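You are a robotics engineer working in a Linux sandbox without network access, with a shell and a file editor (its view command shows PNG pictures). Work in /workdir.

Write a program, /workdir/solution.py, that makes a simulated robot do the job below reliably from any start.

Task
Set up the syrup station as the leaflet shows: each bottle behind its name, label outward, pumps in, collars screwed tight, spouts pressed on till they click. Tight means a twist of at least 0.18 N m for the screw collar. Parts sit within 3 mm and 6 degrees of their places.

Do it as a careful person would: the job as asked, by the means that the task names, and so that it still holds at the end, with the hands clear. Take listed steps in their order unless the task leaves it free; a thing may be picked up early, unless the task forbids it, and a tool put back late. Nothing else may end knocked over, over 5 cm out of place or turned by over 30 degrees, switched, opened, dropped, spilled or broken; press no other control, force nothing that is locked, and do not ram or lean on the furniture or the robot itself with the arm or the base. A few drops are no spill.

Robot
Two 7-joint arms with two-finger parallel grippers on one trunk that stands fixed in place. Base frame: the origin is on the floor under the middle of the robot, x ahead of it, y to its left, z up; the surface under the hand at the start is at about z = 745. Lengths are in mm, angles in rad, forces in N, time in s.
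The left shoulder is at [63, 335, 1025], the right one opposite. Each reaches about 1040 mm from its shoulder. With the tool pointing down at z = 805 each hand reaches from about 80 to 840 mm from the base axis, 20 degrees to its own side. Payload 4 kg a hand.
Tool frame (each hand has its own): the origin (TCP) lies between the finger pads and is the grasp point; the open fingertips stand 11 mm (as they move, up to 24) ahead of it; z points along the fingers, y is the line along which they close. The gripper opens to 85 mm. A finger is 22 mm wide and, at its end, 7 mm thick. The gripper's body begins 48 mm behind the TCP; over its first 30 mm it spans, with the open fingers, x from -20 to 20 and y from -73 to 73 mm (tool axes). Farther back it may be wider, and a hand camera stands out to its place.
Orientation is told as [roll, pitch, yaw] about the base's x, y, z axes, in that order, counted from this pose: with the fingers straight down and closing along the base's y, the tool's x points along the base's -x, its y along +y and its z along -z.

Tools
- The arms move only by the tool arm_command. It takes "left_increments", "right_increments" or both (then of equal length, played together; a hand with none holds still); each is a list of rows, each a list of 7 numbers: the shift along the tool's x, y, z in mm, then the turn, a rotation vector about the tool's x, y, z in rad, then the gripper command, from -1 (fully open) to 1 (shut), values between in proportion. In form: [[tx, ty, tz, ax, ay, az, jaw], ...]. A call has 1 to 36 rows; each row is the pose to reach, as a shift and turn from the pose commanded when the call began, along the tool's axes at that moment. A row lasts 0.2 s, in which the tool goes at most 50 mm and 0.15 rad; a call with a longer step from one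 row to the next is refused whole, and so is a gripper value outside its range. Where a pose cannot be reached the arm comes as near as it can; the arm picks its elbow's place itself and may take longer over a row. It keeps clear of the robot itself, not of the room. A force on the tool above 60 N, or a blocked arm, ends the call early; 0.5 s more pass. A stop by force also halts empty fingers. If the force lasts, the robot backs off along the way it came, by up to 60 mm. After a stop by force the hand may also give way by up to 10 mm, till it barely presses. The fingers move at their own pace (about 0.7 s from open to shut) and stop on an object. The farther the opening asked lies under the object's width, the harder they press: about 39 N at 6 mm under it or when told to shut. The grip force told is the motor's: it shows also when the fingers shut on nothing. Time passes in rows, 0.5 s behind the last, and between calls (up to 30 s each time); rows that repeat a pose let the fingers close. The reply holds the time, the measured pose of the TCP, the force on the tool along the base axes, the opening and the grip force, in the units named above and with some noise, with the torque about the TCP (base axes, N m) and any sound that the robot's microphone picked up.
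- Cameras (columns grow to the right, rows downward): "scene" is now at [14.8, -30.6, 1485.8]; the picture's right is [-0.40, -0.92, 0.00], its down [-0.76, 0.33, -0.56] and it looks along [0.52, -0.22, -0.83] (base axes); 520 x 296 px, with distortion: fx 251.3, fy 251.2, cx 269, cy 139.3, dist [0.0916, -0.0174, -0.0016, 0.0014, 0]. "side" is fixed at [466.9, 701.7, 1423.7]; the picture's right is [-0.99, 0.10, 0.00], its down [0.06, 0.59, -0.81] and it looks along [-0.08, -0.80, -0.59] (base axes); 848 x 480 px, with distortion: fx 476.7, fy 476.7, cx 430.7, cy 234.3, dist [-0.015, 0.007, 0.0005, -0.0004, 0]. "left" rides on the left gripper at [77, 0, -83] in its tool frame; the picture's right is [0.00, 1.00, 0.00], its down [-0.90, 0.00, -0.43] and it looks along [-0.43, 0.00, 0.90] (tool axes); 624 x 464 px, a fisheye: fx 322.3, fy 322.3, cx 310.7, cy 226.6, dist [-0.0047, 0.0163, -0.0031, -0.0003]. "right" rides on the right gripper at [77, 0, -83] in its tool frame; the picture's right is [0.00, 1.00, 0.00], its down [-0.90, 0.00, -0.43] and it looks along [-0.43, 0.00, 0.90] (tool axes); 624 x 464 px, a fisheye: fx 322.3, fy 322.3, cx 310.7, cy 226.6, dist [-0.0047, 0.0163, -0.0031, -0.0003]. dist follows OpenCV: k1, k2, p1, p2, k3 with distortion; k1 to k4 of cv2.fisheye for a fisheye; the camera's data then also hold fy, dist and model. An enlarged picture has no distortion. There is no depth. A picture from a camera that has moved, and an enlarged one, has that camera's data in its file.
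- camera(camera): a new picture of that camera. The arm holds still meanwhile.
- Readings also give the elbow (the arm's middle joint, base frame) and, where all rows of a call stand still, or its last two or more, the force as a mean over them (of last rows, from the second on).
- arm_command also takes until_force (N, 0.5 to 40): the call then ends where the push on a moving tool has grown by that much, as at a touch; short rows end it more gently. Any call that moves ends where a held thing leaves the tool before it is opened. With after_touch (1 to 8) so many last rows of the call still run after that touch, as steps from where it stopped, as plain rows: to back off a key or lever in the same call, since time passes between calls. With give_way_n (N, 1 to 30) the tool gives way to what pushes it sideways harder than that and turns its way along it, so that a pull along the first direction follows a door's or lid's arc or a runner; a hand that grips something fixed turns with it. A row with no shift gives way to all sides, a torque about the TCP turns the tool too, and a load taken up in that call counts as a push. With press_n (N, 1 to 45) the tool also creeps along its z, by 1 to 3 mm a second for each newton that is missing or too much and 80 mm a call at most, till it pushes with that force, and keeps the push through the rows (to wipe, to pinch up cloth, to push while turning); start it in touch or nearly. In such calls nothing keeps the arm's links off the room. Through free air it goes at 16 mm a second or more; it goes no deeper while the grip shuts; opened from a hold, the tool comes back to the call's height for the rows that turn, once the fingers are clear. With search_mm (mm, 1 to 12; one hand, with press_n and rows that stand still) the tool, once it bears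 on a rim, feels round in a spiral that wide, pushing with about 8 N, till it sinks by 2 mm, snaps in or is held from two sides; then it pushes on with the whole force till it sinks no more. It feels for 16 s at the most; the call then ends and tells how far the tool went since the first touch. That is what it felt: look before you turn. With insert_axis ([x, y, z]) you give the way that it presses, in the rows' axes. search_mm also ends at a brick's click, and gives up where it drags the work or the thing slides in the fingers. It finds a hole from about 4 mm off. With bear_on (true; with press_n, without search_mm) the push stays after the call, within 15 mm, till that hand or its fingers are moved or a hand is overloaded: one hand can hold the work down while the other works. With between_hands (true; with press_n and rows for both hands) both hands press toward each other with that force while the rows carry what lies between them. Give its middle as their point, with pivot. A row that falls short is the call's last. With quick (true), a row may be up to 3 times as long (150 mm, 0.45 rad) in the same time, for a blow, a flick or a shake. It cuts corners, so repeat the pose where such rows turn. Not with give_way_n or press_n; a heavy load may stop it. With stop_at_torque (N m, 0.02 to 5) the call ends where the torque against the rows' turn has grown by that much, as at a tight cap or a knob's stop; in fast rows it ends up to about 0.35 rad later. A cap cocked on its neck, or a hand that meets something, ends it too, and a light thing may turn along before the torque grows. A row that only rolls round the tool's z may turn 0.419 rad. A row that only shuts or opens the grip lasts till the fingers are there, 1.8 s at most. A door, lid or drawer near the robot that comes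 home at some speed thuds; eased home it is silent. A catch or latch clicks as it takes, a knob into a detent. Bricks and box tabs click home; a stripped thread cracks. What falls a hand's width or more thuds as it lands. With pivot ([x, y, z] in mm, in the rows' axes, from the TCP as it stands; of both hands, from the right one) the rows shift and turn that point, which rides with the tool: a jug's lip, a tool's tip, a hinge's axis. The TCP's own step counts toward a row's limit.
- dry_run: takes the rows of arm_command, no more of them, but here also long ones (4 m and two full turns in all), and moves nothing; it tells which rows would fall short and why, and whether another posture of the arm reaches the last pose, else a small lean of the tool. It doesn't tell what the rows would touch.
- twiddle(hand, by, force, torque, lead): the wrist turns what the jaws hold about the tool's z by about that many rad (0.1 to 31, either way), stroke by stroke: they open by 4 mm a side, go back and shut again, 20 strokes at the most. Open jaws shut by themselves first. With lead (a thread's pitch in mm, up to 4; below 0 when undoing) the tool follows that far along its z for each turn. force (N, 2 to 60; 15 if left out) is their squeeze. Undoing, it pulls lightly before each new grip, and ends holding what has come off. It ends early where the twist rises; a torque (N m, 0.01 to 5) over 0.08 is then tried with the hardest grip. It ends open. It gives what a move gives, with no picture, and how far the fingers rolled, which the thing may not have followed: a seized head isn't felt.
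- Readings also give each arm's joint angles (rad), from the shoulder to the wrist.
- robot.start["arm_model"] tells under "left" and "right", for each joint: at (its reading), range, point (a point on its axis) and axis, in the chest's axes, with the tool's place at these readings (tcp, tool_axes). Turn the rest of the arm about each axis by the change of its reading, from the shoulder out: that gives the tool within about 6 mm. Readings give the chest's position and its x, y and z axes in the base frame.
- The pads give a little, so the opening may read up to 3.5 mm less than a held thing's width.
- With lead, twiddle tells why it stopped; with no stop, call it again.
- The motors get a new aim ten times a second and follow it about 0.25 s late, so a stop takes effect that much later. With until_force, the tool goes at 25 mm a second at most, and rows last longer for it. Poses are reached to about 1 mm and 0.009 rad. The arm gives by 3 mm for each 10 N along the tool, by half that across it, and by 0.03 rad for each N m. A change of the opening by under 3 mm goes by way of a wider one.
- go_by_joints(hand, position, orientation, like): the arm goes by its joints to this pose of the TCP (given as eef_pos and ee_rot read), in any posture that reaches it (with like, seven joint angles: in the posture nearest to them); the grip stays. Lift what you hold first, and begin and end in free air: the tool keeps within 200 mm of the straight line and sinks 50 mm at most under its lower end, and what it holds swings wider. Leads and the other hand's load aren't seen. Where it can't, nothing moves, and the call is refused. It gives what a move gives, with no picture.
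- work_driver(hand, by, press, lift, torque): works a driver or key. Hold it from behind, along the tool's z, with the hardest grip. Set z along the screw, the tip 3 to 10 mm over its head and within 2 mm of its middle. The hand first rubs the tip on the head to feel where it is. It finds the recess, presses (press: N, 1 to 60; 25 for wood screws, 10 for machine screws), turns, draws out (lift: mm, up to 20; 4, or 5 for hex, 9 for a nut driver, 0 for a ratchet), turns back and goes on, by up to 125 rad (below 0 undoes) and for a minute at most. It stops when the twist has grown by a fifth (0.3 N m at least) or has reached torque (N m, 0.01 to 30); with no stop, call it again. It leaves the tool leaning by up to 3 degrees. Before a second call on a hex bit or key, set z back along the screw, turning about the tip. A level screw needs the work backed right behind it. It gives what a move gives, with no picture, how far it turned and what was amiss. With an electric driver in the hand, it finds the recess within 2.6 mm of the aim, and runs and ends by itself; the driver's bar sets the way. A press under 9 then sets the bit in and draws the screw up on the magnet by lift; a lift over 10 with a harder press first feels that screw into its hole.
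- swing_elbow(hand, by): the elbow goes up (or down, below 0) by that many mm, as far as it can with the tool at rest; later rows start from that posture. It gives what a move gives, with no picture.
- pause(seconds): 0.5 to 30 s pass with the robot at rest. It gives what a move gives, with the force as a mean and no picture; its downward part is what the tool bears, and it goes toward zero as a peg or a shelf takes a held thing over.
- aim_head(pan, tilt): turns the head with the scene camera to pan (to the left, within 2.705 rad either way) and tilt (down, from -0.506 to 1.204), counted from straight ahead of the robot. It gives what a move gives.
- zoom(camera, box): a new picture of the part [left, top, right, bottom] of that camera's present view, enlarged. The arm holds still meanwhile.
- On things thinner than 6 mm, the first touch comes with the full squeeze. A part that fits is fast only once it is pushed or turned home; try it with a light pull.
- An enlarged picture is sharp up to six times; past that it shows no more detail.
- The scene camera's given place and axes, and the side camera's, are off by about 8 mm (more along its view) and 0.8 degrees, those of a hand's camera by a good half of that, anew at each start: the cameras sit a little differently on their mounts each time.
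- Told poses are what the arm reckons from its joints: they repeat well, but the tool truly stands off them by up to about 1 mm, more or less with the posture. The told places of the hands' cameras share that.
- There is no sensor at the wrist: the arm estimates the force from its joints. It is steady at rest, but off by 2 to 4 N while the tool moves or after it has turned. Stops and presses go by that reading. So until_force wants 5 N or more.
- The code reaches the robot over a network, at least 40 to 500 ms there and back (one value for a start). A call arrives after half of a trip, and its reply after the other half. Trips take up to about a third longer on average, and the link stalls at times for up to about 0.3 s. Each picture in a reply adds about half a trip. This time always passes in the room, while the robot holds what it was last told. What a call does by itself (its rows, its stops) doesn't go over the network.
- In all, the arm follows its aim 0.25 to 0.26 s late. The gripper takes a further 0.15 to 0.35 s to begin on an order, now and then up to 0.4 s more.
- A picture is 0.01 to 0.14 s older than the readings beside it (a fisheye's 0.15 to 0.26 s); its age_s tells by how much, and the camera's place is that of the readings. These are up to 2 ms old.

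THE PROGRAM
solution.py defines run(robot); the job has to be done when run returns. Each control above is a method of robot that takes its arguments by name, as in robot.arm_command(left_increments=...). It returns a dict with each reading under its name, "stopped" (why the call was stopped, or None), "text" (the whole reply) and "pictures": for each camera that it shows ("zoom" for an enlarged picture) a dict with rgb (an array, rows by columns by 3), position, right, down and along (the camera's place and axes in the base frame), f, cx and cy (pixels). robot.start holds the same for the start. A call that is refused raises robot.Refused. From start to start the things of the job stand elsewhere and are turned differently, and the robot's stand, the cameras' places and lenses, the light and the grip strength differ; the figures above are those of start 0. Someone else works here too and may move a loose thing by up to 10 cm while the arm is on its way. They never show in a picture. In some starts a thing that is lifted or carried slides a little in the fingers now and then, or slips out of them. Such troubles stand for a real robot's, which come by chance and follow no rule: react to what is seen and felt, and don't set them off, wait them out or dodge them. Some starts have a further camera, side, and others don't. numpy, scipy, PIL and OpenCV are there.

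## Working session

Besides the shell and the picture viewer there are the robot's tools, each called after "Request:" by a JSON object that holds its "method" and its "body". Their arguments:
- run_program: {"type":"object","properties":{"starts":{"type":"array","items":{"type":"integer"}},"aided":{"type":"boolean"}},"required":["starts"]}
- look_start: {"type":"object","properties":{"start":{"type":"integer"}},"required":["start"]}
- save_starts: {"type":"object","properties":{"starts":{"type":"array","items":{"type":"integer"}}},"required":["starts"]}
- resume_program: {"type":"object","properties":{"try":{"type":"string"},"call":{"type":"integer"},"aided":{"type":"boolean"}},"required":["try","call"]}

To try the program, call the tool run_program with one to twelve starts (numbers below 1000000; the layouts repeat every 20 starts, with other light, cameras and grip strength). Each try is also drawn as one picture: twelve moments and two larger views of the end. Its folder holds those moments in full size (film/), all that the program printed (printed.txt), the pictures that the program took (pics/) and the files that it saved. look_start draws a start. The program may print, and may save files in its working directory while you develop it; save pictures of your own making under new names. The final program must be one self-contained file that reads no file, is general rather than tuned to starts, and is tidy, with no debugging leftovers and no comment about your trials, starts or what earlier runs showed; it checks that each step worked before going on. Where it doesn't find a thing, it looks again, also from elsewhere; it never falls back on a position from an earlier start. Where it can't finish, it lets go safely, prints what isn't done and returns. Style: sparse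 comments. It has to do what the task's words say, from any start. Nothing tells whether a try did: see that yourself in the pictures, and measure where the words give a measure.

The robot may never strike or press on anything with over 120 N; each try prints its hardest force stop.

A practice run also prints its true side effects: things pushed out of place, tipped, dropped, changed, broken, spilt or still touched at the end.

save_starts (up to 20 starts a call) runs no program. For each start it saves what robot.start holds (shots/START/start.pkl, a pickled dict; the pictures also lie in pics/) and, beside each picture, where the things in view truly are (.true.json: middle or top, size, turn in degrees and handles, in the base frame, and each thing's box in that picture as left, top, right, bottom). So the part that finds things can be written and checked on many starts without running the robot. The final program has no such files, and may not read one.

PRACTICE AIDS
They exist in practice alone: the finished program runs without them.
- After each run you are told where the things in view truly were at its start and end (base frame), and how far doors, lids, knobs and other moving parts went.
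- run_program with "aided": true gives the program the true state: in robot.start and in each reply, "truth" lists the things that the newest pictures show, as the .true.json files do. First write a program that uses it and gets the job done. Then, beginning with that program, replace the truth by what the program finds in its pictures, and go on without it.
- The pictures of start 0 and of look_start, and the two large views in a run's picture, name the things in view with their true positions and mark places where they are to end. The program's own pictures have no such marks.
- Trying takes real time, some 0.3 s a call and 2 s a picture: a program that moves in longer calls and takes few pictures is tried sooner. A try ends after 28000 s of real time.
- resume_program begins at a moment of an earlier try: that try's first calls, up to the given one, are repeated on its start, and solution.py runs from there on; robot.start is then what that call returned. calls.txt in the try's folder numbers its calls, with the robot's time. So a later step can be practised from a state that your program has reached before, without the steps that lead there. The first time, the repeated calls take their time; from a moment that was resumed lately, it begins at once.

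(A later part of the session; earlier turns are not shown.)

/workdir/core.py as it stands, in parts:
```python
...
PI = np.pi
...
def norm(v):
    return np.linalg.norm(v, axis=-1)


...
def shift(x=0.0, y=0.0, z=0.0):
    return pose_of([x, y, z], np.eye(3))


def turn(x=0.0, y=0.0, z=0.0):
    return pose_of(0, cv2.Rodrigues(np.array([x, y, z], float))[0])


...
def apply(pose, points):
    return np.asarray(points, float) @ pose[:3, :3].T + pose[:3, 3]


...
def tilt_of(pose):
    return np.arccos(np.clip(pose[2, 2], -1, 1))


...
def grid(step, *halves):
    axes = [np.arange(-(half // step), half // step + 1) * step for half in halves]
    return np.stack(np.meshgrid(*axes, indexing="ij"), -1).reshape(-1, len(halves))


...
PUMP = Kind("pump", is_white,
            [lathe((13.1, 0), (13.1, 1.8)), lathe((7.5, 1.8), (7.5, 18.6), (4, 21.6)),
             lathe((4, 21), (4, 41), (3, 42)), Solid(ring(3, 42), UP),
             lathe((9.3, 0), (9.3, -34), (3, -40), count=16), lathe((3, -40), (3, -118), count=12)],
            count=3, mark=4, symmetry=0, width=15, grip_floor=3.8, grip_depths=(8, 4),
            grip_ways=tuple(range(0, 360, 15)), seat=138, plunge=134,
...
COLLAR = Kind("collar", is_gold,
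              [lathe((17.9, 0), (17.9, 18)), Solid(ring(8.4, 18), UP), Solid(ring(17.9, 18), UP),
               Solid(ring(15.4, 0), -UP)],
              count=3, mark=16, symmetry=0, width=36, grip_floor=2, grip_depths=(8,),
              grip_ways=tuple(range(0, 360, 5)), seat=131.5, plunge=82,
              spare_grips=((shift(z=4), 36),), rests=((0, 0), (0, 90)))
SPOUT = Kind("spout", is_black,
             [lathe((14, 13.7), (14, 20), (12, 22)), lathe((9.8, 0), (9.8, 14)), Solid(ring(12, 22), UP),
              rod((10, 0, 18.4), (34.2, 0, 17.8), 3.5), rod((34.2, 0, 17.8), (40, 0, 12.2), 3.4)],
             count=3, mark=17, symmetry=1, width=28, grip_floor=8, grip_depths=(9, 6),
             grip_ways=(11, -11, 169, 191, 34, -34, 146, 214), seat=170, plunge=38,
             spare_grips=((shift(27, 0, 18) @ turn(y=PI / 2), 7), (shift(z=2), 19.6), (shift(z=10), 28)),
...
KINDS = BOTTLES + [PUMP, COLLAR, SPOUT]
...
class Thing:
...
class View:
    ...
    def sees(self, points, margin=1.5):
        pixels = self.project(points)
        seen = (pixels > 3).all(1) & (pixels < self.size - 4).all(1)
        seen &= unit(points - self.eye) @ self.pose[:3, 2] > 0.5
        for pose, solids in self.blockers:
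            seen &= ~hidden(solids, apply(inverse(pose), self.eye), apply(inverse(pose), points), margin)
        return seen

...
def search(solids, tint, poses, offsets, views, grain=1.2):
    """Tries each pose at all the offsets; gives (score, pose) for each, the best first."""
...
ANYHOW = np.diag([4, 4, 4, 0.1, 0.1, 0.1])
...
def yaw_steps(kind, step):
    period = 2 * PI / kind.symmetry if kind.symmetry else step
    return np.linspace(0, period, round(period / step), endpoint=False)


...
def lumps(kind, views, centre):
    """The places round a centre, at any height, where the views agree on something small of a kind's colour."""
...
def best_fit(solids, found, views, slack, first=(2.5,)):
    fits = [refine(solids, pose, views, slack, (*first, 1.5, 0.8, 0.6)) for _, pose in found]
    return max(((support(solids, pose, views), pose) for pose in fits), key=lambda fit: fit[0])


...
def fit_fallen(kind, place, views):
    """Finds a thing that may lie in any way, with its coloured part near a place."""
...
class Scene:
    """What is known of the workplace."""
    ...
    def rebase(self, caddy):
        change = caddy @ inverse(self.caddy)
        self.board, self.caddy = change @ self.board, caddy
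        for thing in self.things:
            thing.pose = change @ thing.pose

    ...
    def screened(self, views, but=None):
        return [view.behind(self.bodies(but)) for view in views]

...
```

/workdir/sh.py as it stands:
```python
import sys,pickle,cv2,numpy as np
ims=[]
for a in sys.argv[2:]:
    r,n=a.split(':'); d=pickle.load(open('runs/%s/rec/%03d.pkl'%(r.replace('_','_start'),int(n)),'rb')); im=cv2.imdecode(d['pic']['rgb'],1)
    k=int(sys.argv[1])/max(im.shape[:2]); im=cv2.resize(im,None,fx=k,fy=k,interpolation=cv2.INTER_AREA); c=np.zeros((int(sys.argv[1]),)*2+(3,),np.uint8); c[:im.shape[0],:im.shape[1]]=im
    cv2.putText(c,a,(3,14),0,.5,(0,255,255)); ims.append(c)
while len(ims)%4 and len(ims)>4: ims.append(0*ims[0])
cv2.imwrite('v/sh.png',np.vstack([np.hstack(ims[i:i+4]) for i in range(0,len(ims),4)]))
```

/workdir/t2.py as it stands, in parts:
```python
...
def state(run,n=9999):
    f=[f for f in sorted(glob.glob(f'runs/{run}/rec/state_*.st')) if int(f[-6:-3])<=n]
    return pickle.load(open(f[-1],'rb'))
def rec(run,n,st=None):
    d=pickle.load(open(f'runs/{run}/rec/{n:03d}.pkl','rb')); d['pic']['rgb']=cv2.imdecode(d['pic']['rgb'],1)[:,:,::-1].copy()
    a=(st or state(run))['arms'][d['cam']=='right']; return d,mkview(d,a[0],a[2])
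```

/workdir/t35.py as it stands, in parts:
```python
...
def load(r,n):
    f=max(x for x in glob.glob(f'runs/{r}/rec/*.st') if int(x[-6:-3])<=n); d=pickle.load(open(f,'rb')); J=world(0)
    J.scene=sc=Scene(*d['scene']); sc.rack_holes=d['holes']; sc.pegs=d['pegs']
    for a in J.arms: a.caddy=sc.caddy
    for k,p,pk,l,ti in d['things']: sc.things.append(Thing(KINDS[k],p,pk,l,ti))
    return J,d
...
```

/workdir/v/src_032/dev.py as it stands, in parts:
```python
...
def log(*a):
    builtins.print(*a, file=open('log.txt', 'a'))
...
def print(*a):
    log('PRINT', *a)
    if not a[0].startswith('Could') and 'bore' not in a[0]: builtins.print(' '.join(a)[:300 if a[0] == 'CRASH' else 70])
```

Request:
{"method": "run_program", "body": {"starts": [160,161,162,163,164,165,166,167], "aided": true}}

```text
start 160: the program ran to its end; ended at 1023 s after 503 calls; force stops 0; side effects: none; picture: runs/033_start160/film.png
truly, at the start (base frame, mm): caramel syrup bottle middle [419.0, 132.0, 822.0], turned -170.0 degrees; syrup pump middle [525.0, -320.0, 845.0], turned -90.0 degrees; mint syrup bottle middle [510.0, 80.0, 822.0], turned -102.0 degrees; syrup pump middle [525.0, -375.0, 845.0], turned -90.0 degrees; raspberry syrup bottle middle [365.0, 65.0, 822.0], turned -85.0 degrees; syrup pump middle [525.0, -430.0, 845.0], turned -90.0 degrees; screw collar middle [430.0, -295.0, 766.0], turned -90.0 degrees; pump spout middle [345.0, -295.0, 768.0], turned -90.0 degrees; screw collar middle [430.0, -363.0, 766.0], turned -90.0 degrees; pump spout middle [345.0, -363.0, 768.0], turned -90.0 degrees; screw collar middle [430.0, -431.0, 766.0], turned -90.0 degrees; pump spout middle [345.0, -431.0, 768.0], turned -90.0 degrees; syrup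 caddy middle [475.0, -125.0, 775.0], turned -90.0 degrees; teal parts board middle [435.0, -125.0, 814.0], turned -90.0 degrees; syrup station leaflet middle [717.0, 127.0, 878.0], turned -95.0 degrees
truly, at the end (base frame, mm): caramel syrup bottle middle [476.0, -45.0, 830.0], turned -92.0 degrees; syrup pump middle [476.0, -46.0, 857.0], turned -94.0 degrees; mint syrup bottle middle [476.0, -125.0, 830.0], turned -92.0 degrees; syrup pump middle [476.0, -126.0, 857.0], turned -66.0 degrees; raspberry syrup bottle middle [476.0, -205.0, 830.0], turned -92.0 degrees; syrup pump middle [476.0, -205.0, 857.0], turned -96.0 degrees; screw collar middle [476.0, -205.0, 891.0], turned -147.0 degrees; pump spout middle [461.0, -46.0, 938.0], turned -90.0 degrees; screw collar middle [476.0, -45.0, 891.0], turned -102.0 degrees; pump spout middle [461.0, -126.0, 938.0], turned -90.0 degrees; screw collar middle [476.0, -125.0, 891.0], turned -73.0 degrees; pump spout middle [461.0, -205.0, 938.0], turned -91.0 degrees
The syrup station is set up.

start 161: the program ran to its end; ended at 2781 s after 785 calls; force stops 0; side effects: none; picture: runs/033_start161/film.png
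truly, at the start (base frame, mm): caramel syrup bottle middle [499.0, 156.0, 822.0], turned 124.0 degrees; syrup pump middle [625.0, -320.0, 845.0], turned -90.0 degrees; mint syrup bottle middle [598.0, 72.0, 822.0], turned 151.0 degrees; syrup pump middle [625.0, -375.0, 845.0], turned -90.0 degrees; raspberry syrup bottle middle [465.0, 65.0, 822.0], turned -85.0 degrees; syrup pump middle [625.0, -430.0, 845.0], turned -90.0 degrees; screw collar middle [530.0, -295.0, 766.0], turned -90.0 degrees; pump spout middle [445.0, -295.0, 768.0], turned -90.0 degrees; screw collar middle [530.0, -363.0, 766.0], turned -90.0 degrees; pump spout middle [455.0, -382.0, 768.0], turned 83.0 degrees; screw collar middle [530.0, -431.0, 766.0], turned -90.0 degrees; pump spout middle [435.0, -442.0, 768.0], turned -128.0 degrees; syrup caddy middle [575.0, -125.0, 775.0], turned -90.0 degrees; teal parts board middle [535.0, -125.0, 814.0], turned -90.0 degrees; syrup station leaflet middle [871.0, 47.0, 878.0], turned -96.0 degrees
truly, at the end (base frame, mm): caramel syrup bottle middle [575.0, -45.0, 830.0], turned -92.0 degrees; syrup pump middle [575.0, -45.0, 857.0], turned -84.0 degrees; mint syrup bottle middle [575.0, -125.0, 830.0], turned -92.0 degrees; syrup pump middle [575.0, -124.0, 857.0], turned -83.0 degrees; raspberry syrup bottle middle [575.0, -205.0, 830.0], turned -92.0 degrees; syrup pump middle [575.0, -205.0, 857.0], turned -95.0 degrees; screw collar middle [575.0, -45.0, 891.0], turned -109.0 degrees; pump spout middle [560.0, -124.0, 938.0], turned -91.0 degrees; screw collar middle [575.0, -125.0, 891.0], turned -99.0 degrees; pump spout middle [586.0, 156.0, 784.0], turned -97.0 degrees; screw collar middle [575.0, -205.0, 891.0], turned -117.0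 degrees; pump spout middle [560.0, -46.0, 938.0], turned -90.0 degrees
Not done: fit the spout of the raspberry bottle; check the spouts.

start 162: the program ran to its end; ended at 787 s after 425 calls; force stops 0; side effects: none; picture: runs/033_start162/film.png
truly, at the start (base frame, mm): caramel syrup bottle middle [408.0, 369.0, 822.0], turned -76.0 degrees; syrup pump middle [525.0, -120.0, 845.0], turned -90.0 degrees; mint syrup bottle middle [496.0, 294.0, 822.0], turned -102.0 degrees; syrup pump middle [525.0, -175.0, 845.0], turned -90.0 degrees; raspberry syrup bottle middle [357.0, 284.0, 822.0], turned -95.0 degrees; syrup pump middle [525.0, -230.0, 845.0], turned -90.0 degrees; screw collar middle [430.0, -95.0, 766.0], turned -90.0 degrees; pump spout middle [337.0, -90.0, 768.0], turned 2.0 degrees; screw collar middle [430.0, -163.0, 766.0], turned -90.0 degrees; pump spout middle [345.0, -163.0, 768.0], turned -90.0 degrees; screw collar middle [430.0, -231.0, 766.0], turned -90.0 degrees; pump spout middle [345.0, -231.0, 768.0], turned -90.0 degrees; syrup caddy middle [475.0, 75.0, 775.0], turned -90.0 degrees; teal parts board middle [435.0, 75.0, 814.0], turned -90.0 degrees; syrup station leaflet middle [703.0, 257.0, 878.0], turned -89.0 degrees
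truly, at the end (base frame, mm): caramel syrup bottle middle [476.0, 155.0, 830.0], turned -92.0 degrees; syrup pump middle [476.0, 155.0, 857.0], turned -105.0 degrees; mint syrup bottle middle [475.0, 75.0, 830.0], turned -92.0 degrees; syrup pump middle [476.0, 76.0, 857.0], turned -100.0 degrees; raspberry syrup bottle middle [475.0, -5.0, 830.0], turned -92.0 degrees; syrup pump middle [476.0, -4.0, 857.0], turned -92.0 degrees; screw collar middle [476.0, 155.0, 891.0], turned -117.0 degrees; pump spout middle [461.0, 155.0, 938.0], turned -90.0 degrees; screw collar middle [475.0, 75.0, 891.0], turned -50.0 degrees; pump spout middle [460.0, 76.0, 938.0], turned -90.0 degrees; screw collar middle [475.0, -5.0, 891.0], turned -140.0 degrees; pump spout middle [460.0, -4.0, 938.0], turned -90.0 degrees
The syrup station is set up.

start 163: the program ran to its end; ended at 1308 s after 553 calls; force stops 0; side effects: none; picture: runs/033_start163/film.png
truly, at the start (base frame, mm): caramel syrup bottle middle [465.0, 210.0, 822.0], turned -82.0 degrees; syrup pump middle [575.0, -270.0, 845.0], turned -90.0 degrees; mint syrup bottle middle [560.0, 130.0, 822.0], turned -102.0 degrees; syrup pump middle [575.0, -325.0, 845.0], turned -90.0 degrees; raspberry syrup bottle middle [415.0, 115.0, 822.0], turned -85.0 degrees; syrup pump middle [575.0, -380.0, 845.0], turned -90.0 degrees; screw collar middle [480.0, -245.0, 766.0], turned -90.0 degrees; pump spout middle [395.0, -245.0, 768.0], turned -90.0 degrees; screw collar middle [480.0, -313.0, 766.0], turned -90.0 degrees; pump spout middle [395.0, -313.0, 768.0], turned -90.0 degrees; screw collar middle [489.0, -385.0, 766.0], turned -69.0 degrees; pump spout middle [395.0, -381.0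, 768.0], turned -90.0 degrees; syrup caddy middle [525.0, -75.0, 775.0], turned -90.0 degrees; teal parts board middle [485.0, -75.0, 814.0], turned -90.0 degrees; syrup station leaflet middle [772.0, 152.0, 878.0], turned -87.0 degrees
truly, at the end (base frame, mm): caramel syrup bottle middle [526.0, 5.0, 830.0], turned -92.0 degrees; syrup pump middle [527.0, 5.0, 857.0], turned -88.0 degrees; mint syrup bottle middle [526.0, -75.0, 830.0], turned -92.0 degrees; syrup pump middle [526.0, -75.0, 857.0], turned -45.0 degrees; raspberry syrup bottle middle [525.0, -155.0, 830.0], turned -92.0 degrees; syrup pump middle [526.0, -155.0, 857.0], turned -91.0 degrees; screw collar middle [526.0, 5.0, 891.0], turned -136.0 degrees; pump spout middle [511.0, 5.0, 938.0], turned -91.0 degrees; screw collar middle [526.0, -75.0, 891.0], turned -99.0 degrees; pump spout middle [511.0, -75.0, 938.0], turned -90.0 degrees; screw collar middle [525.0, -155.0, 891.0], turned -83.0 degrees; pump spout middle [510.0, -155.0, 938.0], turned -88.0 degrees
The syrup station is set up.

start 164: the program ran to its end; ended at 897 s after 439 calls; force stops 0; side effects: none; picture: runs/033_start164/film.png
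truly, at the start (base frame, mm): caramel syrup bottle middle [515.0, 160.0, 822.0], turned -82.0 degrees; syrup pump middle [625.0, -320.0, 845.0], turned -90.0 degrees; mint syrup bottle middle [610.0, 80.0, 822.0], turned -102.0 degrees; syrup pump middle [625.0, -375.0, 845.0], turned -90.0 degrees; raspberry syrup bottle middle [478.0, 53.0, 822.0], turned 69.0 degrees; syrup pump middle [625.0, -430.0, 845.0], turned -90.0 degrees; screw collar middle [530.0, -295.0, 766.0], turned -90.0 degrees; pump spout middle [445.0, -295.0, 768.0], turned -90.0 degrees; screw collar middle [530.0, -363.0, 766.0], turned -90.0 degrees; pump spout middle [445.0, -363.0, 768.0], turned -90.0 degrees; screw collar middle [511.0, -426.0, 766.0], turned -90.0 degrees; pump spout middle [445.0, -431.0, 768.0], turned -90.0 degrees; syrup caddy middle [575.0, -125.0, 775.0], turned -90.0 degrees; teal parts board middle [535.0, -125.0, 814.0], turned -90.0 degrees; syrup station leaflet middle [860.0, 116.0, 878.0], turned -93.0 degrees
truly, at the end (base frame, mm): caramel syrup bottle middle [575.0, -45.0, 830.0], turned -92.0 degrees; syrup pump middle [576.0, -45.0, 857.0], turned -77.0 degrees; mint syrup bottle middle [575.0, -125.0, 830.0], turned -92.0 degrees; syrup pump middle [575.0, -124.0, 857.0], turned -96.0 degrees; raspberry syrup bottle middle [575.0, -205.0, 830.0], turned -92.0 degrees; syrup pump middle [575.0, -205.0, 857.0], turned -94.0 degrees; screw collar middle [575.0, -45.0, 891.0], turned -92.0 degrees; pump spout middle [560.0, -44.0, 938.0], turned -90.0 degrees; screw collar middle [575.0, -125.0, 891.0], turned -96.0 degrees; pump spout middle [559.0, -124.0, 938.0], turned -90.0 degrees; screw collar middle [575.0, -205.0, 891.0], turned -111.0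 degrees; pump spout middle [560.0, -204.0, 938.0], turned -90.0 degrees
The syrup station is set up.

start 165: the program ran to its end; ended at 856 s after 436 calls; force stops 0; side effects: none; picture: runs/033_start165/film.png
truly, at the start (base frame, mm): caramel syrup bottle middle [445.0, 364.0, 822.0], turned -169.0 degrees; syrup pump middle [575.0, -120.0, 845.0], turned -90.0 degrees; mint syrup bottle middle [571.0, 277.0, 822.0], turned -135.0 degrees; syrup pump middle [575.0, -175.0, 845.0], turned -90.0 degrees; raspberry syrup bottle middle [415.0, 265.0, 822.0], turned -85.0 degrees; syrup pump middle [575.0, -230.0, 845.0], turned -90.0 degrees; screw collar middle [480.0, -95.0, 766.0], turned -90.0 degrees; pump spout middle [397.0, -69.0, 768.0], turned -172.0 degrees; screw collar middle [480.0, -163.0, 766.0], turned -90.0 degrees; pump spout middle [395.0, -163.0, 768.0], turned -90.0 degrees; screw collar middle [480.0, -231.0, 766.0], turned -90.0 degrees; pump spout middle [404.0, -221.0, 768.0], turned -72.0 degrees; syrup caddy middle [525.0, 75.0, 775.0], turned -90.0 degrees; teal parts board middle [485.0, 75.0, 814.0], turned -90.0 degrees
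truly, at the end (base frame, mm): caramel syrup bottle middle [525.0, 154.0, 830.0], turned -92.0 degrees; syrup pump middle [526.0, 154.0, 857.0], turned -87.0 degrees; mint syrup bottle middle [525.0, 74.0, 830.0], turned -92.0 degrees; syrup pump middle [526.0, 74.0, 857.0], turned -88.0 degrees; raspberry syrup bottle middle [525.0, -6.0, 830.0], turned -92.0 degrees; syrup pump middle [525.0, -6.0, 857.0], turned -91.0 degrees; screw collar middle [525.0, 154.0, 891.0], turned -50.0 degrees; pump spout middle [510.0, 154.0, 938.0], turned -89.0 degrees; screw collar middle [525.0, 74.0, 891.0], turned -117.0 degrees; pump spout middle [510.0, 74.0, 938.0], turned -89.0 degrees; screw collar middle [525.0, -6.0, 891.0], turned -79.0 degrees; pump spout middle [510.0, -6.0, 938.0], turned -91.0 degrees
The syrup station is set up.

start 166: the program ran to its end; ended at 1350 s after 620 calls; force stops 0; side effects: none; picture: runs/033_start166/film.png
truly, at the start (base frame, mm): caramel syrup bottle middle [465.0, 210.0, 822.0], turned -82.0 degrees; syrup pump middle [575.0, -270.0, 845.0], turned -90.0 degrees; mint syrup bottle middle [560.0, 130.0, 822.0], turned -102.0 degrees; syrup pump middle [575.0, -325.0, 845.0], turned -90.0 degrees; raspberry syrup bottle middle [404.0, 100.0, 822.0], turned 92.0 degrees; syrup pump middle [575.0, -380.0, 845.0], turned -90.0 degrees; screw collar middle [480.0, -245.0, 766.0], turned -90.0 degrees; pump spout middle [387.0, -247.0, 768.0], turned -30.0 degrees; screw collar middle [480.0, -313.0, 766.0], turned -90.0 degrees; pump spout middle [395.0, -313.0, 768.0], turned -90.0 degrees; screw collar middle [480.0, -381.0, 766.0], turned -90.0 degrees; pump spout middle [395.0, -381.0, 768.0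], turned -90.0 degrees; syrup caddy middle [525.0, -75.0, 775.0], turned -90.0 degrees; teal parts board middle [485.0, -75.0, 814.0], turned -90.0 degrees; syrup station leaflet middle [811.0, 190.0, 878.0], turned -92.0 degrees
truly, at the end (base frame, mm): caramel syrup bottle middle [526.0, 5.0, 830.0], turned -92.0 degrees; syrup pump middle [526.0, 5.0, 857.0], turned -92.0 degrees; mint syrup bottle middle [526.0, -75.0, 830.0], turned -92.0 degrees; syrup pump middle [526.0, -75.0, 857.0], turned -104.0 degrees; raspberry syrup bottle middle [525.0, -155.0, 830.0], turned -92.0 degrees; syrup pump middle [526.0, -155.0, 857.0], turned -95.0 degrees; screw collar middle [526.0, 5.0, 891.0], turned -125.0 degrees; pump spout middle [510.0, -154.0, 938.0], turned -91.0 degrees; screw collar middle [526.0, -75.0, 891.0], turned 22.0 degrees; pump spout middle [510.0, -74.0, 938.0], turned -90.0 degrees; screw collar middle [525.0, -155.0, 891.0], turned -54.0 degrees; pump spout middle [510.0, 5.0, 938.0], turned -89.0 degrees
The syrup station is set up.

start 167: the program ran to its end; ended at 1068 s after 507 calls; force stops 0; side effects: none; picture: runs/033_start167/film.png
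truly, at the start (base frame, mm): caramel syrup bottle middle [458.0, 145.0, 822.0], turned 34.0 degrees; syrup pump middle [575.0, -320.0, 845.0], turned -90.0 degrees; mint syrup bottle middle [560.0, 80.0, 822.0], turned -102.0 degrees; syrup pump middle [575.0, -375.0, 845.0], turned -90.0 degrees; raspberry syrup bottle middle [415.0, 65.0, 822.0], turned -85.0 degrees; syrup pump middle [575.0, -430.0, 845.0], turned -90.0 degrees; screw collar middle [480.0, -295.0, 766.0], turned -90.0 degrees; pump spout middle [395.0, -295.0, 768.0], turned -90.0 degrees; screw collar middle [480.0, -363.0, 766.0], turned -90.0 degrees; pump spout middle [408.0, -369.0, 768.0], turned 35.0 degrees; screw collar middle [480.0, -431.0, 766.0], turned -90.0 degrees; pump spout middle [395.0, -431.0, 768.0], turned -90.0 degrees; syrup caddy middle [525.0, -125.0, 775.0], turned -90.0 degrees; teal parts board middle [485.0, -125.0, 814.0], turned -90.0 degrees
truly, at the end (base frame, mm): caramel syrup bottle middle [526.0, -45.0, 830.0], turned -91.0 degrees; syrup pump middle [526.0, -45.0, 857.0], turned -87.0 degrees; mint syrup bottle middle [526.0, -125.0, 830.0], turned -92.0 degrees; syrup pump middle [526.0, -125.0, 857.0], turned -87.0 degrees; raspberry syrup bottle middle [525.0, -205.0, 830.0], turned -92.0 degrees; syrup pump middle [526.0, -205.0, 857.0], turned -107.0 degrees; screw collar middle [525.0, -205.0, 891.0], turned 54.0 degrees; pump spout middle [511.0, -45.0, 938.0], turned -90.0 degrees; screw collar middle [526.0, -45.0, 891.0], turned 6.0 degrees; pump spout middle [511.0, -125.0, 938.0], turned -91.0 degrees; screw collar middle [526.0, -125.0, 891.0], turned -84.0 degrees; pump spout middle [510.0, -205.0, 938.0], turned -90.0 degrees
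The syrup station is set up.
```

```bash
cd /workdir; ./mg 033 | grep -v "injected slip" | cut -c1-200; grep -h INJECT runs/033_*/log.txt | wc -l; awk '/INJECT/{f=1} f' runs/033_start161/log.txt | grep "INJECT\|PRINT\|found#\|relay\|put_down\|fallen" | cut -c1-150 | uniq | head -50
```

```text
160 grip 45 near 0.59 0.06 0.00 0.71 held 0.75 0.65 0.77 0.77 over [23, 22, 23] Nm 0.51 0.65 0.57 strokes 16 ins [9] F 9 wall 357 thud:2 fallen
      Could not fit the collar of the caramel bottle: the fingers did not close on the collar.
      Could not fit the collar of the caramel bottle: the collar stands upside down.
      Could not fit the collar of the raspberry bottle: the collar stands upside down.
161 grip 30 near 0.54 0.69 0.91 0.00 held 0.59 0.68 0.90 0.56 over [24, 22, 23] Nm 0.45 0.41 0.51 strokes 18 ins [] F 11 wall 326 thud:2 fallen
      Could not fit the raspberry bottle: a bottle has been moved.
      Could not fit the spout of the mint bottle: it cannot be reached.
      Could not fit the spout of the mint bottle: the fingers did not close on the spout.
162 grip 38 near 0.64 0.63 0.90 0.65 held 0.73 0.64 0.87 0.70 over [19, 19, 19] Nm 0.32 0.47 0.41 strokes 17 ins [] F 11 wall 273
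163 grip 30 near 0.61 0.68 0.88 0.00 held 0.73 0.69 0.89 0.58 over [20, 21, 22] Nm 0.30 0.44 0.28 strokes 20 ins [] F 11 wall 299 left the tool:2 fallen
      Could not fit the pump of the mint bottle: the right arm was stopped: stopped in row 9 (right hand): the held thing left the tool;
      Could not fit the spout of the raspberry bottle: the right arm was stopped: stopped in row 8 (right hand): the held thing left the
      Could not fit the spout of the raspberry bottle: it was not found.
164 grip 42 near 0.57 0.72 0.91 0.74 held 0.73 0.64 0.88 0.77 over [20, 21, 22] Nm 0.41 0.43 0.44 strokes 19 ins [] F 11 wall 326
165 grip 28 near 0.59 0.71 0.90 0.73 held 0.55 0.71 0.88 0.78 over [20, 22, 20] Nm 0.40 0.36 0.34 strokes 15 ins [] F 11 wall 272 thud:2
166 grip 25 near 0.58 0.62 0.90 0.00 held 0.56 0.65 0.91 0.48 over [21, 21, 20] Nm 0.27 0.30 0.34 strokes 24 ins [] F 10 wall 282 thud:2 fallen
167 grip 25 near 0.62 0.37 0.00 0.72 held 0.64 0.70 0.73 0.78 over [17, 18, 18] Nm 0.32 0.30 0.29 strokes 21 ins [9, 9] F 11 wall 304 thud:1 fallen
      Could not fit the collar of the caramel bottle: the collar stands upside down.
      Could not fit the collar of the raspberry bottle: the collar stands upside down.
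14
INJECT drop spout [ 65.25  61.37 121.2 ]
PRINT Could not fit the spout of the caramel bottle: injected slip.
#383-385 t733 put_down ()  cpu 0.0
     fallen#392 spou 0.76 [ 496.6 -212.5  765.9]/73 err [-1.  -0.   1.3] yaw -32.7 tilt 72
     found#392 spou [ 496.6 -212.5  765.6]/73 err [-1. -0.  1.] yaw -32.7 tilt 72
INJECT drop spout [ 46.84  35.27 154.4 ]
PRINT Could not fit the spout of the caramel bottle: injected slip.
#403-405 t802 put_down ()  cpu 0.0
     fallen#413 spou 0.71 [ 484.5 -170.6  780.4]/177 err [-0.9 -0.8  1.5] yaw 179.4 tilt 180
     found#413 spou [ 484.5 -170.6  778.8]/177 err [-0.9 -0.8 -0.1] yaw 179.4 tilt 180
#441-457 t943 put_down ([582.8 158.5 772.4]/88)  cpu 2.5
#434-457 t943 relay (spou[584. 160. 768.] [ 573.5 -205.2  926.2]/0) -> True cpu 62.1
     fallen#468 spou 0.49 [603.2 161.8 776.2]/110 err [ 2.9 -0.1  2.1] yaw 26.6 tilt 73
     fallen#468 spou 0.46 [810.8  83.2 803.2]/168 err [235.6 -78.    5.3] yaw 161.5 tilt 73
     fallen#468 spou 0.52 [801.7  36.8 774.1]/104 err [ 216.  -133.7  -21.2] yaw 144.6 tilt 73
     fallen#477 spou 0.56 [ 499.7 -215.7  774. ]/148 err [ 2.3 -0.4 -1.5] yaw -15.8 tilt 72
     fallen#477 spou 0.64 [ 504.7 -216.5  773.6]/158 err [ 0.6 -2.8 -0.8] yaw -32.8 tilt 72
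     fallen#477 spou 0.60 [ 570.  -223.1  803.3]/116 err [54.5  0.6 25.4] yaw -121.2 tilt 72
     fallen#477 spou 0.36 [ 560.5 -245.7  808.4]/102 err [58.3  1.2 35.2] yaw -158.5 tilt 72
     fallen#477 spou 0.33 [ 362.9 -389.9  763.1]/115 err [-128.4 -173.8   -5.4] yaw -7.9 tilt 72
     fallen#486 spou 0.66 [582.2 159.7 765.1]/72 err [ 11.6   6.3 -28.6] yaw -131.0 tilt 73
     fallen#486 spou 0.67 [582.2 159.8 765.1]/72 err [ 10.9   0.8 -29.6] yaw 175.0 tilt 73
     fallen#486 spou 0.63 [823.2  83.8 791.6]/161 err [247.5 -68.6  -7.1] yaw -162.2 tilt 73
     fallen#486 spou 0.66 [842.3  84.7 768.1]/130 err [256.7 -74.4 -34. ] yaw 159.2 tilt 73
     fallen#486 spou 0.38 [557.4 -87.6 795.7]/48 err [ -10.4  -48.3 -127.1] yaw 81.3 tilt 0
     fallen#494 spou 0.63 [ 498.4 -216.4  757.1]/59 err [ 1.  -3.5 -5.5] yaw -28.1 tilt 72
     fallen#494 spou 0.62 [ 498.4 -216.8  756.8]/61 err [ 0.5 -4.1 -5.9] yaw -30.9 tilt 72
     fallen#494 spou 0.56 [564.4 -50.3 799. ]/79 err [  18.   -16.  -142.5] yaw 175.8 tilt 0
     fallen#494 spou 0.47 [556.8 -51.3 780. ]/39 err [  12.6  -14.5 -156. ] yaw 167.3 tilt 0
     fallen#494 spou 0.61 [ 797.5 -131.8  788.3]/82 err [ 249.   -72.7 -155.7] yaw -169.9 tilt 0
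     fallen#494 spou 0.61 [ 813.2 -110.2  792.1]/68 err [ 254.5  -81.2 -139.2] yaw 130.9 tilt 0
#494-494 t1144 relay (spou[ 497. -213.  766.] [ 573.5 -205.2  926.2]/0) -> False cpu 53.9
PRINT Could not fit the spout of the mint bottle: it cannot be reached.
     fallen#500 spou 0.78 [ 496.5 -212.9  767.4]/74 err [-1.1 -0.3  3.5] yaw -33.2 tilt 72
     found#500 spou [ 496.5 -212.9  765.8]/74 err [-1.1 -0.3  2. ] yaw -33.2 tilt 72
     fallen#508 spou 0.61 [ 497.1 -215.2  765.4]/66 err [ 0.7 -1.7  4. ] yaw -27.6 tilt 72
     fallen#508 spou 0.58 [ 512.9 -215.6  768.7]/171 err [ 3.   1.9 -8.8] yaw -37.5 tilt 72
     fallen#508 spou 0.51 [ 576.9 -234.1  791.7]/111 err [87.   4.7 35.1] yaw 132.2 tilt 72
     fallen#508 spou 0.32 [ 367.6 -431.5  772.2]/115 err [-126.2 -187.7   -1.8] yaw 168.1 tilt 72
     fallen#517 spou 0.51 [597.2 171.  768. ]/117 err [  7.7  12.3 -33.8] yaw -67.7 tilt 73
     fallen#517 spou 0.50 [806.3 -82.9 791. ]/132 err [ 232.   -48.3 -148.6] yaw 62.8 tilt 0
     fallen#517 spou 0.56 [811.7  48.3 788.4]/150 err [ 233.6 -107.4  -12.2] yaw 174.6 tilt 73
     fallen#517 spou 0.52 [809.5  47.6 790.2]/105 err [ 212.9 -116.8   -6.3] yaw 95.6 tilt 73
     fallen#525 spou 0.50 [ 773.7 -111.   804.5]/88 err [ 225.8  -68.6 -146.8] yaw -136.1 tilt 0
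     fallen#525 spou 0.56 [ 495.7 -210.6  767.7]/90 err [-1.6  4.8 -7.8] yaw -38.2 tilt 72
     fallen#525 spou 0.61 [ 498.4 -219.3  740.5]/55 err [  1.2  -4.3 -16.6] yaw -27.8 tilt 72
     fallen#525 spou 0.60 [ 809.4 -124.3  772.2]/85 err [ 258.9  -65.7 -175.2] yaw -170.7 tilt 0
     fallen#525 spou 0.58 [ 811.1 -124.7  775. ]/84 err [ 255.9  -65.9 -175.2] yaw -161.4 tilt 0
#525-536 t1402 relay (spou[ 499. -211.  767.] [ 573.5 -205.2  926.2]/0) SETBACK the fingers did not close on the spout
PRINT Could not fit the spout of the mint bottle: the fingers did not close on the spout.
```

```bash
cd /workdir && python - <<'E'
import pickle,glob
for f in sorted(glob.glob('/workdir/runs/033_start161/rec/*.pkl')):
    n=int(f[-7:-4])
    if 450<=n<=520:
        d=pickle.load(open(f,'rb')); print(n,[(t['centre'],t['yaw'],t['tilt']) for t in d['truth'] if 'spout' in t['name'] and t['tilt']])
E
python sh.py 420 033_161:468 033_161:486 033_161:494; grep -n "def fit_fallen" -A32 src/c_find.py
```

```text
450 [([503.0, -230.0, 766.0], 15.0, 72), ([502.0, 83.0, 809.0], -99.0, 88)]
452 [([503.0, -230.0, 766.0], 15.0, 72), ([593.0, 154.0, 809.0], -100.0, 89)]
454 [([503.0, -230.0, 766.0], 15.0, 72), ([593.0, 154.0, 809.0], -100.0, 89)]
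462 [([503.0, -230.0, 766.0], 15.0, 72), ([586.0, 156.0, 784.0], -97.0, 73)]
465 [([503.0, -230.0, 766.0], 15.0, 72), ([586.0, 156.0, 784.0], -97.0, 73)]
468 [([503.0, -230.0, 766.0], 15.0, 72), ([586.0, 156.0, 784.0], -97.0, 73)]
473 [([503.0, -230.0, 766.0], 15.0, 72), ([586.0, 156.0, 784.0], -97.0, 73)]
475 [([503.0, -230.0, 766.0], 15.0, 72), ([586.0, 156.0, 784.0], -97.0, 73)]
477 [([503.0, -230.0, 766.0], 15.0, 72), ([586.0, 156.0, 784.0], -97.0, 73)]
480 [([503.0, -230.0, 766.0], 15.0, 72), ([586.0, 156.0, 784.0], -97.0, 73)]
483 [([503.0, -230.0, 766.0], 15.0, 72), ([586.0, 156.0, 784.0], -97.0, 73)]
486 [([503.0, -230.0, 766.0], 15.0, 72), ([586.0, 156.0, 784.0], -97.0, 73)]
490 [([503.0, -230.0, 766.0], 15.0, 72), ([586.0, 156.0, 784.0], -97.0, 73)]
492 [([503.0, -230.0, 766.0], 15.0, 72), ([586.0, 156.0, 784.0], -97.0, 73)]
494 [([503.0, -230.0, 766.0], 15.0, 72), ([586.0, 156.0, 784.0], -97.0, 73)]
496 [([503.0, -230.0, 766.0], 15.0, 72), ([586.0, 156.0, 784.0], -97.0, 73)]
498 [([503.0, -230.0, 766.0], 15.0, 72), ([586.0, 156.0, 784.0], -97.0, 73)]
500 [([503.0, -230.0, 766.0], 15.0, 72), ([586.0, 156.0, 784.0], -97.0, 73)]
502 [([503.0, -230.0, 766.0], 15.0, 72), ([586.0, 156.0, 784.0], -97.0, 73)]
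505 [([503.0, -230.0, 766.0], 15.0, 72), ([586.0, 156.0, 784.0], -97.0, 73)]
508 [([503.0, -230.0, 766.0], 15.0, 72), ([586.0, 156.0, 784.0], -97.0, 73)]
511 [([503.0, -230.0, 766.0], 15.0, 72), ([586.0, 156.0, 784.0], -97.0, 73)]
514 [([503.0, -230.0, 766.0], 15.0, 72), ([586.0, 156.0, 784.0], -97.0, 73)]
517 [([503.0, -230.0, 766.0], 15.0, 72), ([586.0, 156.0, 784.0], -97.0, 73)]
130:def fit_fallen(kind, place, views):
131-    """Finds a thing that may lie in any way, with its coloured part near a place."""
132-    count = {PUMP: 500, COLLAR: 60}.get(kind, 90)
133-    tilts = np.arccos(np.linspace(1, -1, count))
134-    poses = [shift(*place) @ turn(z=2.4 * k) @ turn(y=tilt) @ turn(z=spin) @ shift(z=-kind.mark)
135-             for k, tilt in enumerate(tilts) for spin in yaw_steps(kind, 0.4)]
136-    found = search(kind.solids, kind.tint, poses, grid(3, 9, 9, 12), views, 2.2)
137-    if kind not in (COLLAR, SPOUT):
138-        poses = [pose @ shift(z=kind.mark) @ turn(y=flip) @ shift(z=z - kind.mark)
139-                 for _, pose in found[:8] for flip in (0, PI) for z in range(-36, 120, 12)]
140-        found = search(kind.solids, kind.tint, poses, grid(2, 8, 8, 8), views, 1.5)
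141-    return best_fit(kind.solids, found[:12], views, 2 * ANYHOW, (5, 3.5, 2.5))
142-
143-
144-def fit_near(kind, pose, views, reach=12):
145-    """Finds a thing again close to where it was, on the same level."""
146-    yaws = yaw_steps(kind, 0.08) if kind is SPOUT else (0, -0.08, 0.08)
147-    poses = [pose_of(pose[:3, 3], (turn(z=yaw) @ pose)[:3, :3]) for yaw in yaws]
148-    found = search(kind.solids, kind.tint, poses, grid(1, reach, reach, 0), views, 0.8)
149-    return best_fit(kind.solids, found[:1], views, ON_LEVEL)
150-
151-
152-def fit_held(kind, tool, gap, hold, view):
153-    """Finds a load's pose in the fingers, between which it can slide and swing."""
154-    x, y, z = axes = tool[:3, :3].T
155-    pinch, still = shift(z=finger_reach(gap) - 8), np.zeros(3)
156-    spins = np.linspace(-0.5, 0.5, 11) if kind is SPOUT else [0]
157-    poses = [tool @ pinch @ turn(y=angle) @ inverse(pinch) @ hold @ turn(z=spin)
158-             for angle in np.linspace(-0.3, 0.3, 5 if kind is SPOUT else 21) for spin in spins]
159-    found = search(kind.solids, kind.tint, poses, grid(1, 10, 0, 16) @ axes, [view], 0.7)
160-    play = 0.05 if kind is SPOUT or gap < kind.width - 3 else 0.003
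161-    sway = np.r_[np.cross(x, (tool @ (hold - pinch))[:3, 3]), x]
162-    slack = np.array([[*2 * x, *still], [*0.5 * y, *still], [*2 * z, *still], [*still, *0.05 * y], play * sway,
```

View /workdir/v/sh.png

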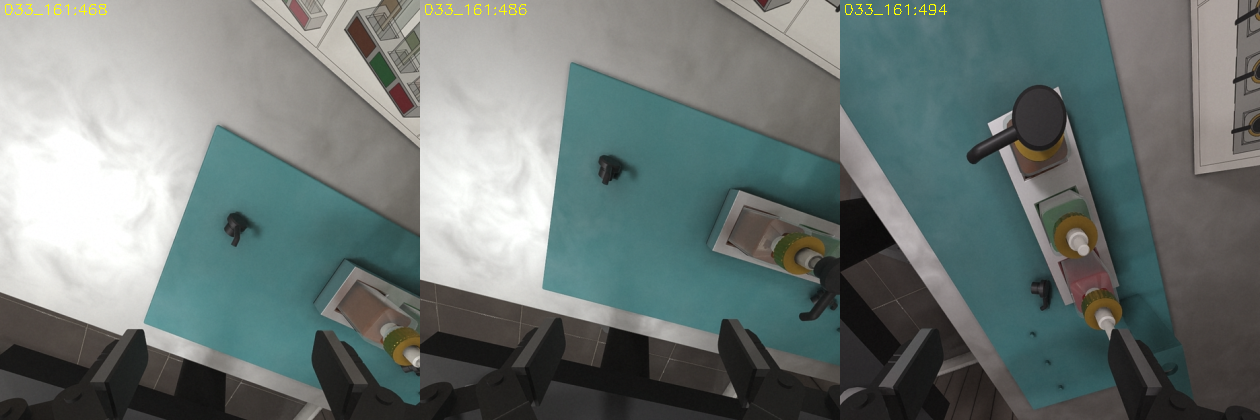

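```bash
cd /workdir && cat t2.py | head -40; grep -l fit_fallen t*.py; sed -n 1,130p src/c_find.py | grep -n "def lumps" ; grep -n "def lumps" -A16 src/c_find.py; grep -n "^def search" -A26 src/b_view.py;  grep -n "^def best_fit" -A14 src/b_view.py
```

```text
from t1 import *
FIX=pickle.load(open('fix.pkl','rb'))
FREE=np.diag([5,5,5,.05,.05,.2])
def old(n,cam): return View(pickle.load(open(f'runs/004_start1/{n}.pkl','rb')),FIX['009_start1',cam][0])
def P(x,y,z,yaw): return shift(x,y,z)@turn(z=np.radians(yaw-90))
if __name__=='__main__':
    ims=[]
    for n,p in (('spout',P(455,-382,757,83)@shift(-15.5)),('spout2',P(445,-295,757,-90)@shift(-15.5)),('spout3',P(445,-295,757,-90)@shift(-15.5))):
        v=old(n,'right'); q=refine(SPOUT,p,[v],FREE); print(step_of(inverse(p)@q)); ims.append(draw(v,[(SPOUT,q)],gain=2.5))
    v=old('collar','right'); p=P(530,-363,757,0); q=refine(COLLAR,p,[v],FREE); print(step_of(inverse(p)@q)); ims.append(draw(v,[(COLLAR,q)]))
    for n in ('bottle','bottle3'):
        v=old(n,'left'); p=P(465,65,757,-85); q=refine(BOTTLE,p,[v],FREE/3); print(step_of(inverse(p)@q)); ims.append(draw(v,[(BOTTLE,q),([LIQUID,Solid(square(22,88,5),UP)],q)]))
    sheet(ims,3,624)
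def truepose(t):
    n=t['name']; c=t['centre']; p=P(c[0],c[1],c[2],t['yaw'])
    return p@(shift(-15.5,0,-11) if 'spout' in n else shift(z=-9) if 'collar' in n else shift(z=-65) if 'bottle' in n else shift(z=38))
def view_of(d):
    f,w,c=FIX[d['run'],d['cam']]; return mkview(d,f,w)
def target(d,name):
    return min((truepose(t) for t in d['truth'] if name in t['name']),key=lambda p:norm((p-tool(d))[:2,3]))
def state(run,n=9999):
    f=[f for f in sorted(glob.glob(f'runs/{run}/rec/state_*.st')) if int(f[-6:-3])<=n]
    return pickle.load(open(f[-1],'rb'))
def rec(run,n,st=None):
    d=pickle.load(open(f'runs/{run}/rec/{n:03d}.pkl','rb')); d['pic']['rgb']=cv2.imdecode(d['pic']['rgb'],1)[:,:,::-1].copy()
    a=(st or state(run))['arms'][d['cam']=='right']; return d,mkview(d,a[0],a[2])
t16.py
t23.py
104:def lumps(kind, views, centre):
104:def lumps(kind, views, centre):
105-    """The places round a centre, at any height, where the views agree on something small of a kind's colour."""
106-    points = level_grid(4, 260, 260)[:, :, None] + np.outer(range(-6, 60, 8), UP) + centre
107-    score = 1.0
108-    for view in views:
109-        shown = view.tint(kind.tint)
110-        if kind is PUMP:  # the table is nearly as white
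111-            shown = 2 * shown * np.log(np.maximum(view.colour[..., 0] / 0.4, 1))
112-        disc = cv2.getStructuringElement(cv2.MORPH_ELLIPSE, [int(1.8 * kind.width * view.scale(centre))] * 2)
113-        shown = np.minimum(cv2.morphologyEx(shown, cv2.MORPH_TOPHAT, disc), 1)
114-        shares = sample(shown, view.project(points).reshape(len(points), -1, 2)).ravel()
115-        score *= np.where(view.sees(points.reshape(-1, 3)), shares, 0.25)
116-    return peaks_of(ndimage.gaussian_filter(score.reshape(points.shape[:3]), (1.7, 1.7, 0.8)), points, 7, 0.07)
117-
118-
119-def best_fit(solids, found, views, slack, first=(2.5,)):
120-    fits = [refine(solids, pose, views, slack, (*first, 1.5, 0.8, 0.6)) for _, pose in found]
174:def search(solids, tint, poses, offsets, views, grain=1.2):
175-    """Tries each pose at all the offsets; gives (score, pose) for each, the best first."""
176-    results = []
177-    for pose in poses:
178-        total, count = np.zeros(len(offsets)), 10
179-        for view in views:
180-            points, normals = outline(solids, pose, view, 2.5 * grain)
181-            if len(points) < 5:
182-                continue
183-            world = apply(pose, points)
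184-            blur = max(1, round(grain * view.scale(world.mean(0))))
185-            pixels = view.project(world)
186-            slopes = np.array([view.project(world + axis) - pixels for axis in np.eye(3)])
187-            pixels = np.float32(pixels + np.tensordot(offsets, slopes, 1))
188-            nx, ny = normals.T
189-            total += np.tensordot(sample(view.grain(blur), pixels), np.c_[nx * nx - ny * ny, 2 * nx * ny])
190-            for side in (-1, 1):
191-                total -= side * sample(view.tint(tint), pixels + np.float32(side * 1.5 * blur * normals)).sum(1)
192-            count += len(points)
193-        results.append((total.max() / count, shift(*offsets[total.argmax()]) @ pose))
194-    return sorted(results, key=lambda result: -result[0])
195-
196-
197-def spot_caddy(view, caddy):
198-    """The caddy's pose as one view alone has it, or None."""
199-    turned = [caddy @ shift(z=z) @ turn(z=angle) for angle in np.linspace(-0.09, 0.09, 7) for z in (-9, 0, 9)]
200-    fits = [refine(CADDY_TOP[:1], pose, [view], np.diag([9, 9, 9, 0.01, 0.01, 0.05]), (4, 2.5, 1.2, 0.8))
```

```bash
cd /workdir && cat > t39.py <<'E'
from t2 import *
import re,os
def cases(name):
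    out=[]
    for r in sorted(glob.glob('runs/*')):
        if int(r[5:8])<18 or not os.path.exists(r+'/log.txt') or not glob.glob(r+'/rec/*.st'): continue
        N=sorted({int(n) for n in re.findall(r'fallen#(\d+) '+name[:4],open(r+'/log.txt').read())}); have=sorted(int(f[-7:-4]) for f in glob.glob(r+'/rec/*.pkl'))
        out+=[(r[5:],[m for m in have if m<=n][-3:]) for n in N[:14]]
    return out
def resting(kind,place,views,level):
    count={PUMP:500,COLLAR:60}.get(kind,90); tilts=np.arccos(np.linspace(1,-1,count))
    poses=[shift(*place)@turn(z=2.4*k)@turn(y=tilt)@turn(z=spin)@shift(z=-kind.mark) for k,tilt in enumerate(tilts) for spin in yaw_steps(kind,0.4)]
    poses=[shift(z=level-apply(p,kind.skin)[:,2].min())@p for p in poses]
    return best_fit(kind.solids,search(kind.solids,kind.tint,poses,grid(2,12,12,2),views,2.2)[:12],views,2*ANYHOW,(5,3.5,2.5))
LEANS={'spout':[(0,0),(72,0),(-72,0),(180,0),(0,-73),(0,20),(0,165)],'collar':[(0,0),(0,90),(0,180)]}
def stable(kind,place,views,level):
    if kind is SPOUT: R=[turn(),turn(y=0.33),turn(x=PI)]+[turn(y=np.radians(72.5))@turn(z=s) for s in np.radians(np.linspace(70,290,12))]
    else: R=[turn(),turn(x=PI),turn(y=PI/2)]
    poses=[shift(*place)@turn(z=yaw)@r@shift(z=-kind.mark) for r in R for yaw in np.radians(range(0,360,10))]
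    poses=[shift(z=level-apply(p,kind.skin)[:,2].min())@p for p in poses]
    return best_fit(kind.solids,search(kind.solids,kind.tint,poses,grid(1.5,15,15,0),views,1.4)[:6],views,2*ANYHOW,(3.5,2.5))
if __name__=='__main__':
  kind={'s':SPOUT,'c':COLLAR}[sys.argv[1]]; T=Counter(); t0=time.time()
  for run,ns in cases(kind.name)[int(sys.argv[2])::2]:
    try: st=state(run,ns[-1])
    except IndexError: st=state(run)
    R=[rec(run,n,st) for n in ns]; R=[x for x in R if x[0]['tag']=='hunt' and x[0]['cam']==R[-1][0]['cam']]
    if len(R)<2 or time.time()-t0>520: continue
    sc=Scene(*st['scene']); sc.rack_holes=st['holes']; sc.things=[Thing(KINDS[t[0]],t[1],t[2]) for t in st['things'] if t[2] is not None]; sc.rebase(st['arms'][R[0][0]['cam']=='right'][1]); views=sc.screened([v for _,v in R])
    for t in R[-1][0]['truth']:
        if kind.name in t['name'] and t['tilt']>10 and t['centre'][2]>757:
            c=np.array(t['centre']); P_=[p for p in lumps(kind,views,np.r_[c[:2],sc.level]) if norm(p-c)<32 and sum(v.sees(p[None])[0] for v in views)>1]
            if not P_: continue
            o=[]
            for name,f in(('free',lambda:fit_fallen(kind,P_[0],views)),('stable',lambda:stable(kind,P_[0],views,sc.level))):
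                t1=time.time(); s,p=f(); e=norm(apply(p,[14.7,0,11] if kind is SPOUT else [0,0,9])-c); ok=e<6 and abs(np.degrees(tilt_of(p))-t['tilt'])<12
                T[name,'right' if ok else 'wrong',bool(s>=.68)]+=1; o.append('%s %.2f%s %.0fs'%(name,s,'+' if ok else '-',time.time()-t1))
            print(run[:3],run[9:],ns[-1],t['tilt'],len(R),'|'.join(o))
  print(sorted(T.items()))
E
(python t39.py s 0 > v/a.txt 2>&1 & python t39.py s 1 > v/b.txt 2>&1; wait); cat v/a.txt v/b.txt | sort | tail -60
```

```text
020 55 371 180 3 free 0.77- 20s|stable 0.79+ 8s
020 55 388 180 3 free 0.63+ 20s|stable 0.63+ 7s
020 55 420 180 3 free 0.69+ 18s|stable 0.71+ 7s
020 55 420 180 3 free 0.86+ 18s|stable 0.86+ 7s
023 55 10 180 3 free 0.71- 15s|stable 0.73+ 6s
023 55 10 180 3 free 0.77+ 19s|stable 0.78+ 11s
023 55 107 180 3 free 0.75+ 22s|stable 0.75+ 8s
023 55 107 72 3 free 0.83+ 23s|stable 0.82+ 8s
023 55 137 72 3 free 0.76+ 21s|stable 0.77+ 10s
023 55 137 72 3 free 0.79+ 17s|stable 0.80+ 8s
023 55 16 180 3 free 0.68- 21s|stable 0.68- 13s
023 55 16 180 3 free 0.76+ 19s|stable 0.78+ 10s
023 55 163 180 3 free 0.79+ 24s|stable 0.79+ 9s
023 55 187 73 3 free 0.50- 22s|stable 0.77+ 11s
023 55 194 72 3 free 0.68+ 23s|stable 0.68+ 9s
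023 55 201 73 3 free 0.83+ 21s|stable 0.83+ 9s
023 55 24 180 3 free 0.81+ 21s|stable 0.80+ 8s
023 55 52 180 3 free 0.82+ 18s|stable 0.82+ 7s
023 55 52 72 3 free 0.80+ 17s|stable 0.79+ 8s
023 55 76 180 3 free 0.79+ 22s|stable 0.79+ 8s
023 55 76 72 3 free 0.82+ 21s|stable 0.82+ 8s
023 55 88 180 3 free 0.78+ 20s|stable 0.77+ 9s
023 55 88 72 3 free 0.81+ 13s|stable 0.82+ 8s
030 138 393 72 3 free 0.73- 24s|stable 0.85+ 9s
033 161 392 72 3 free 0.61- 18s|stable 0.75+ 9s
033 161 413 180 3 free 0.74+ 21s|stable 0.73+ 6s
033 161 413 72 3 free 0.59- 23s|stable 0.76+ 9s
033 161 468 73 3 free 0.57- 22s|stable 0.68+ 12s
033 161 486 73 3 free 0.66- 23s|stable 0.71+ 9s
033 161 500 72 3 free 0.65- 20s|stable 0.76+ 12s
033 161 517 72 3 free 0.63- 22s|stable 0.66- 10s
033 161 517 73 3 free 0.51- 15s|stable 0.68+ 6s
[(('free', 'right', False), 1), (('free', 'right', True), 11), (('free', 'wrong', False), 1), (('free', 'wrong', True), 3), (('stable', 'right', False), 1), (('stable', 'right', True), 15)]
[(('free', 'right', True), 8), (('free', 'wrong', False), 8), (('stable', 'right', False), 2), (('stable', 'right', True), 12), (('stable', 'wrong', False), 2)]
```

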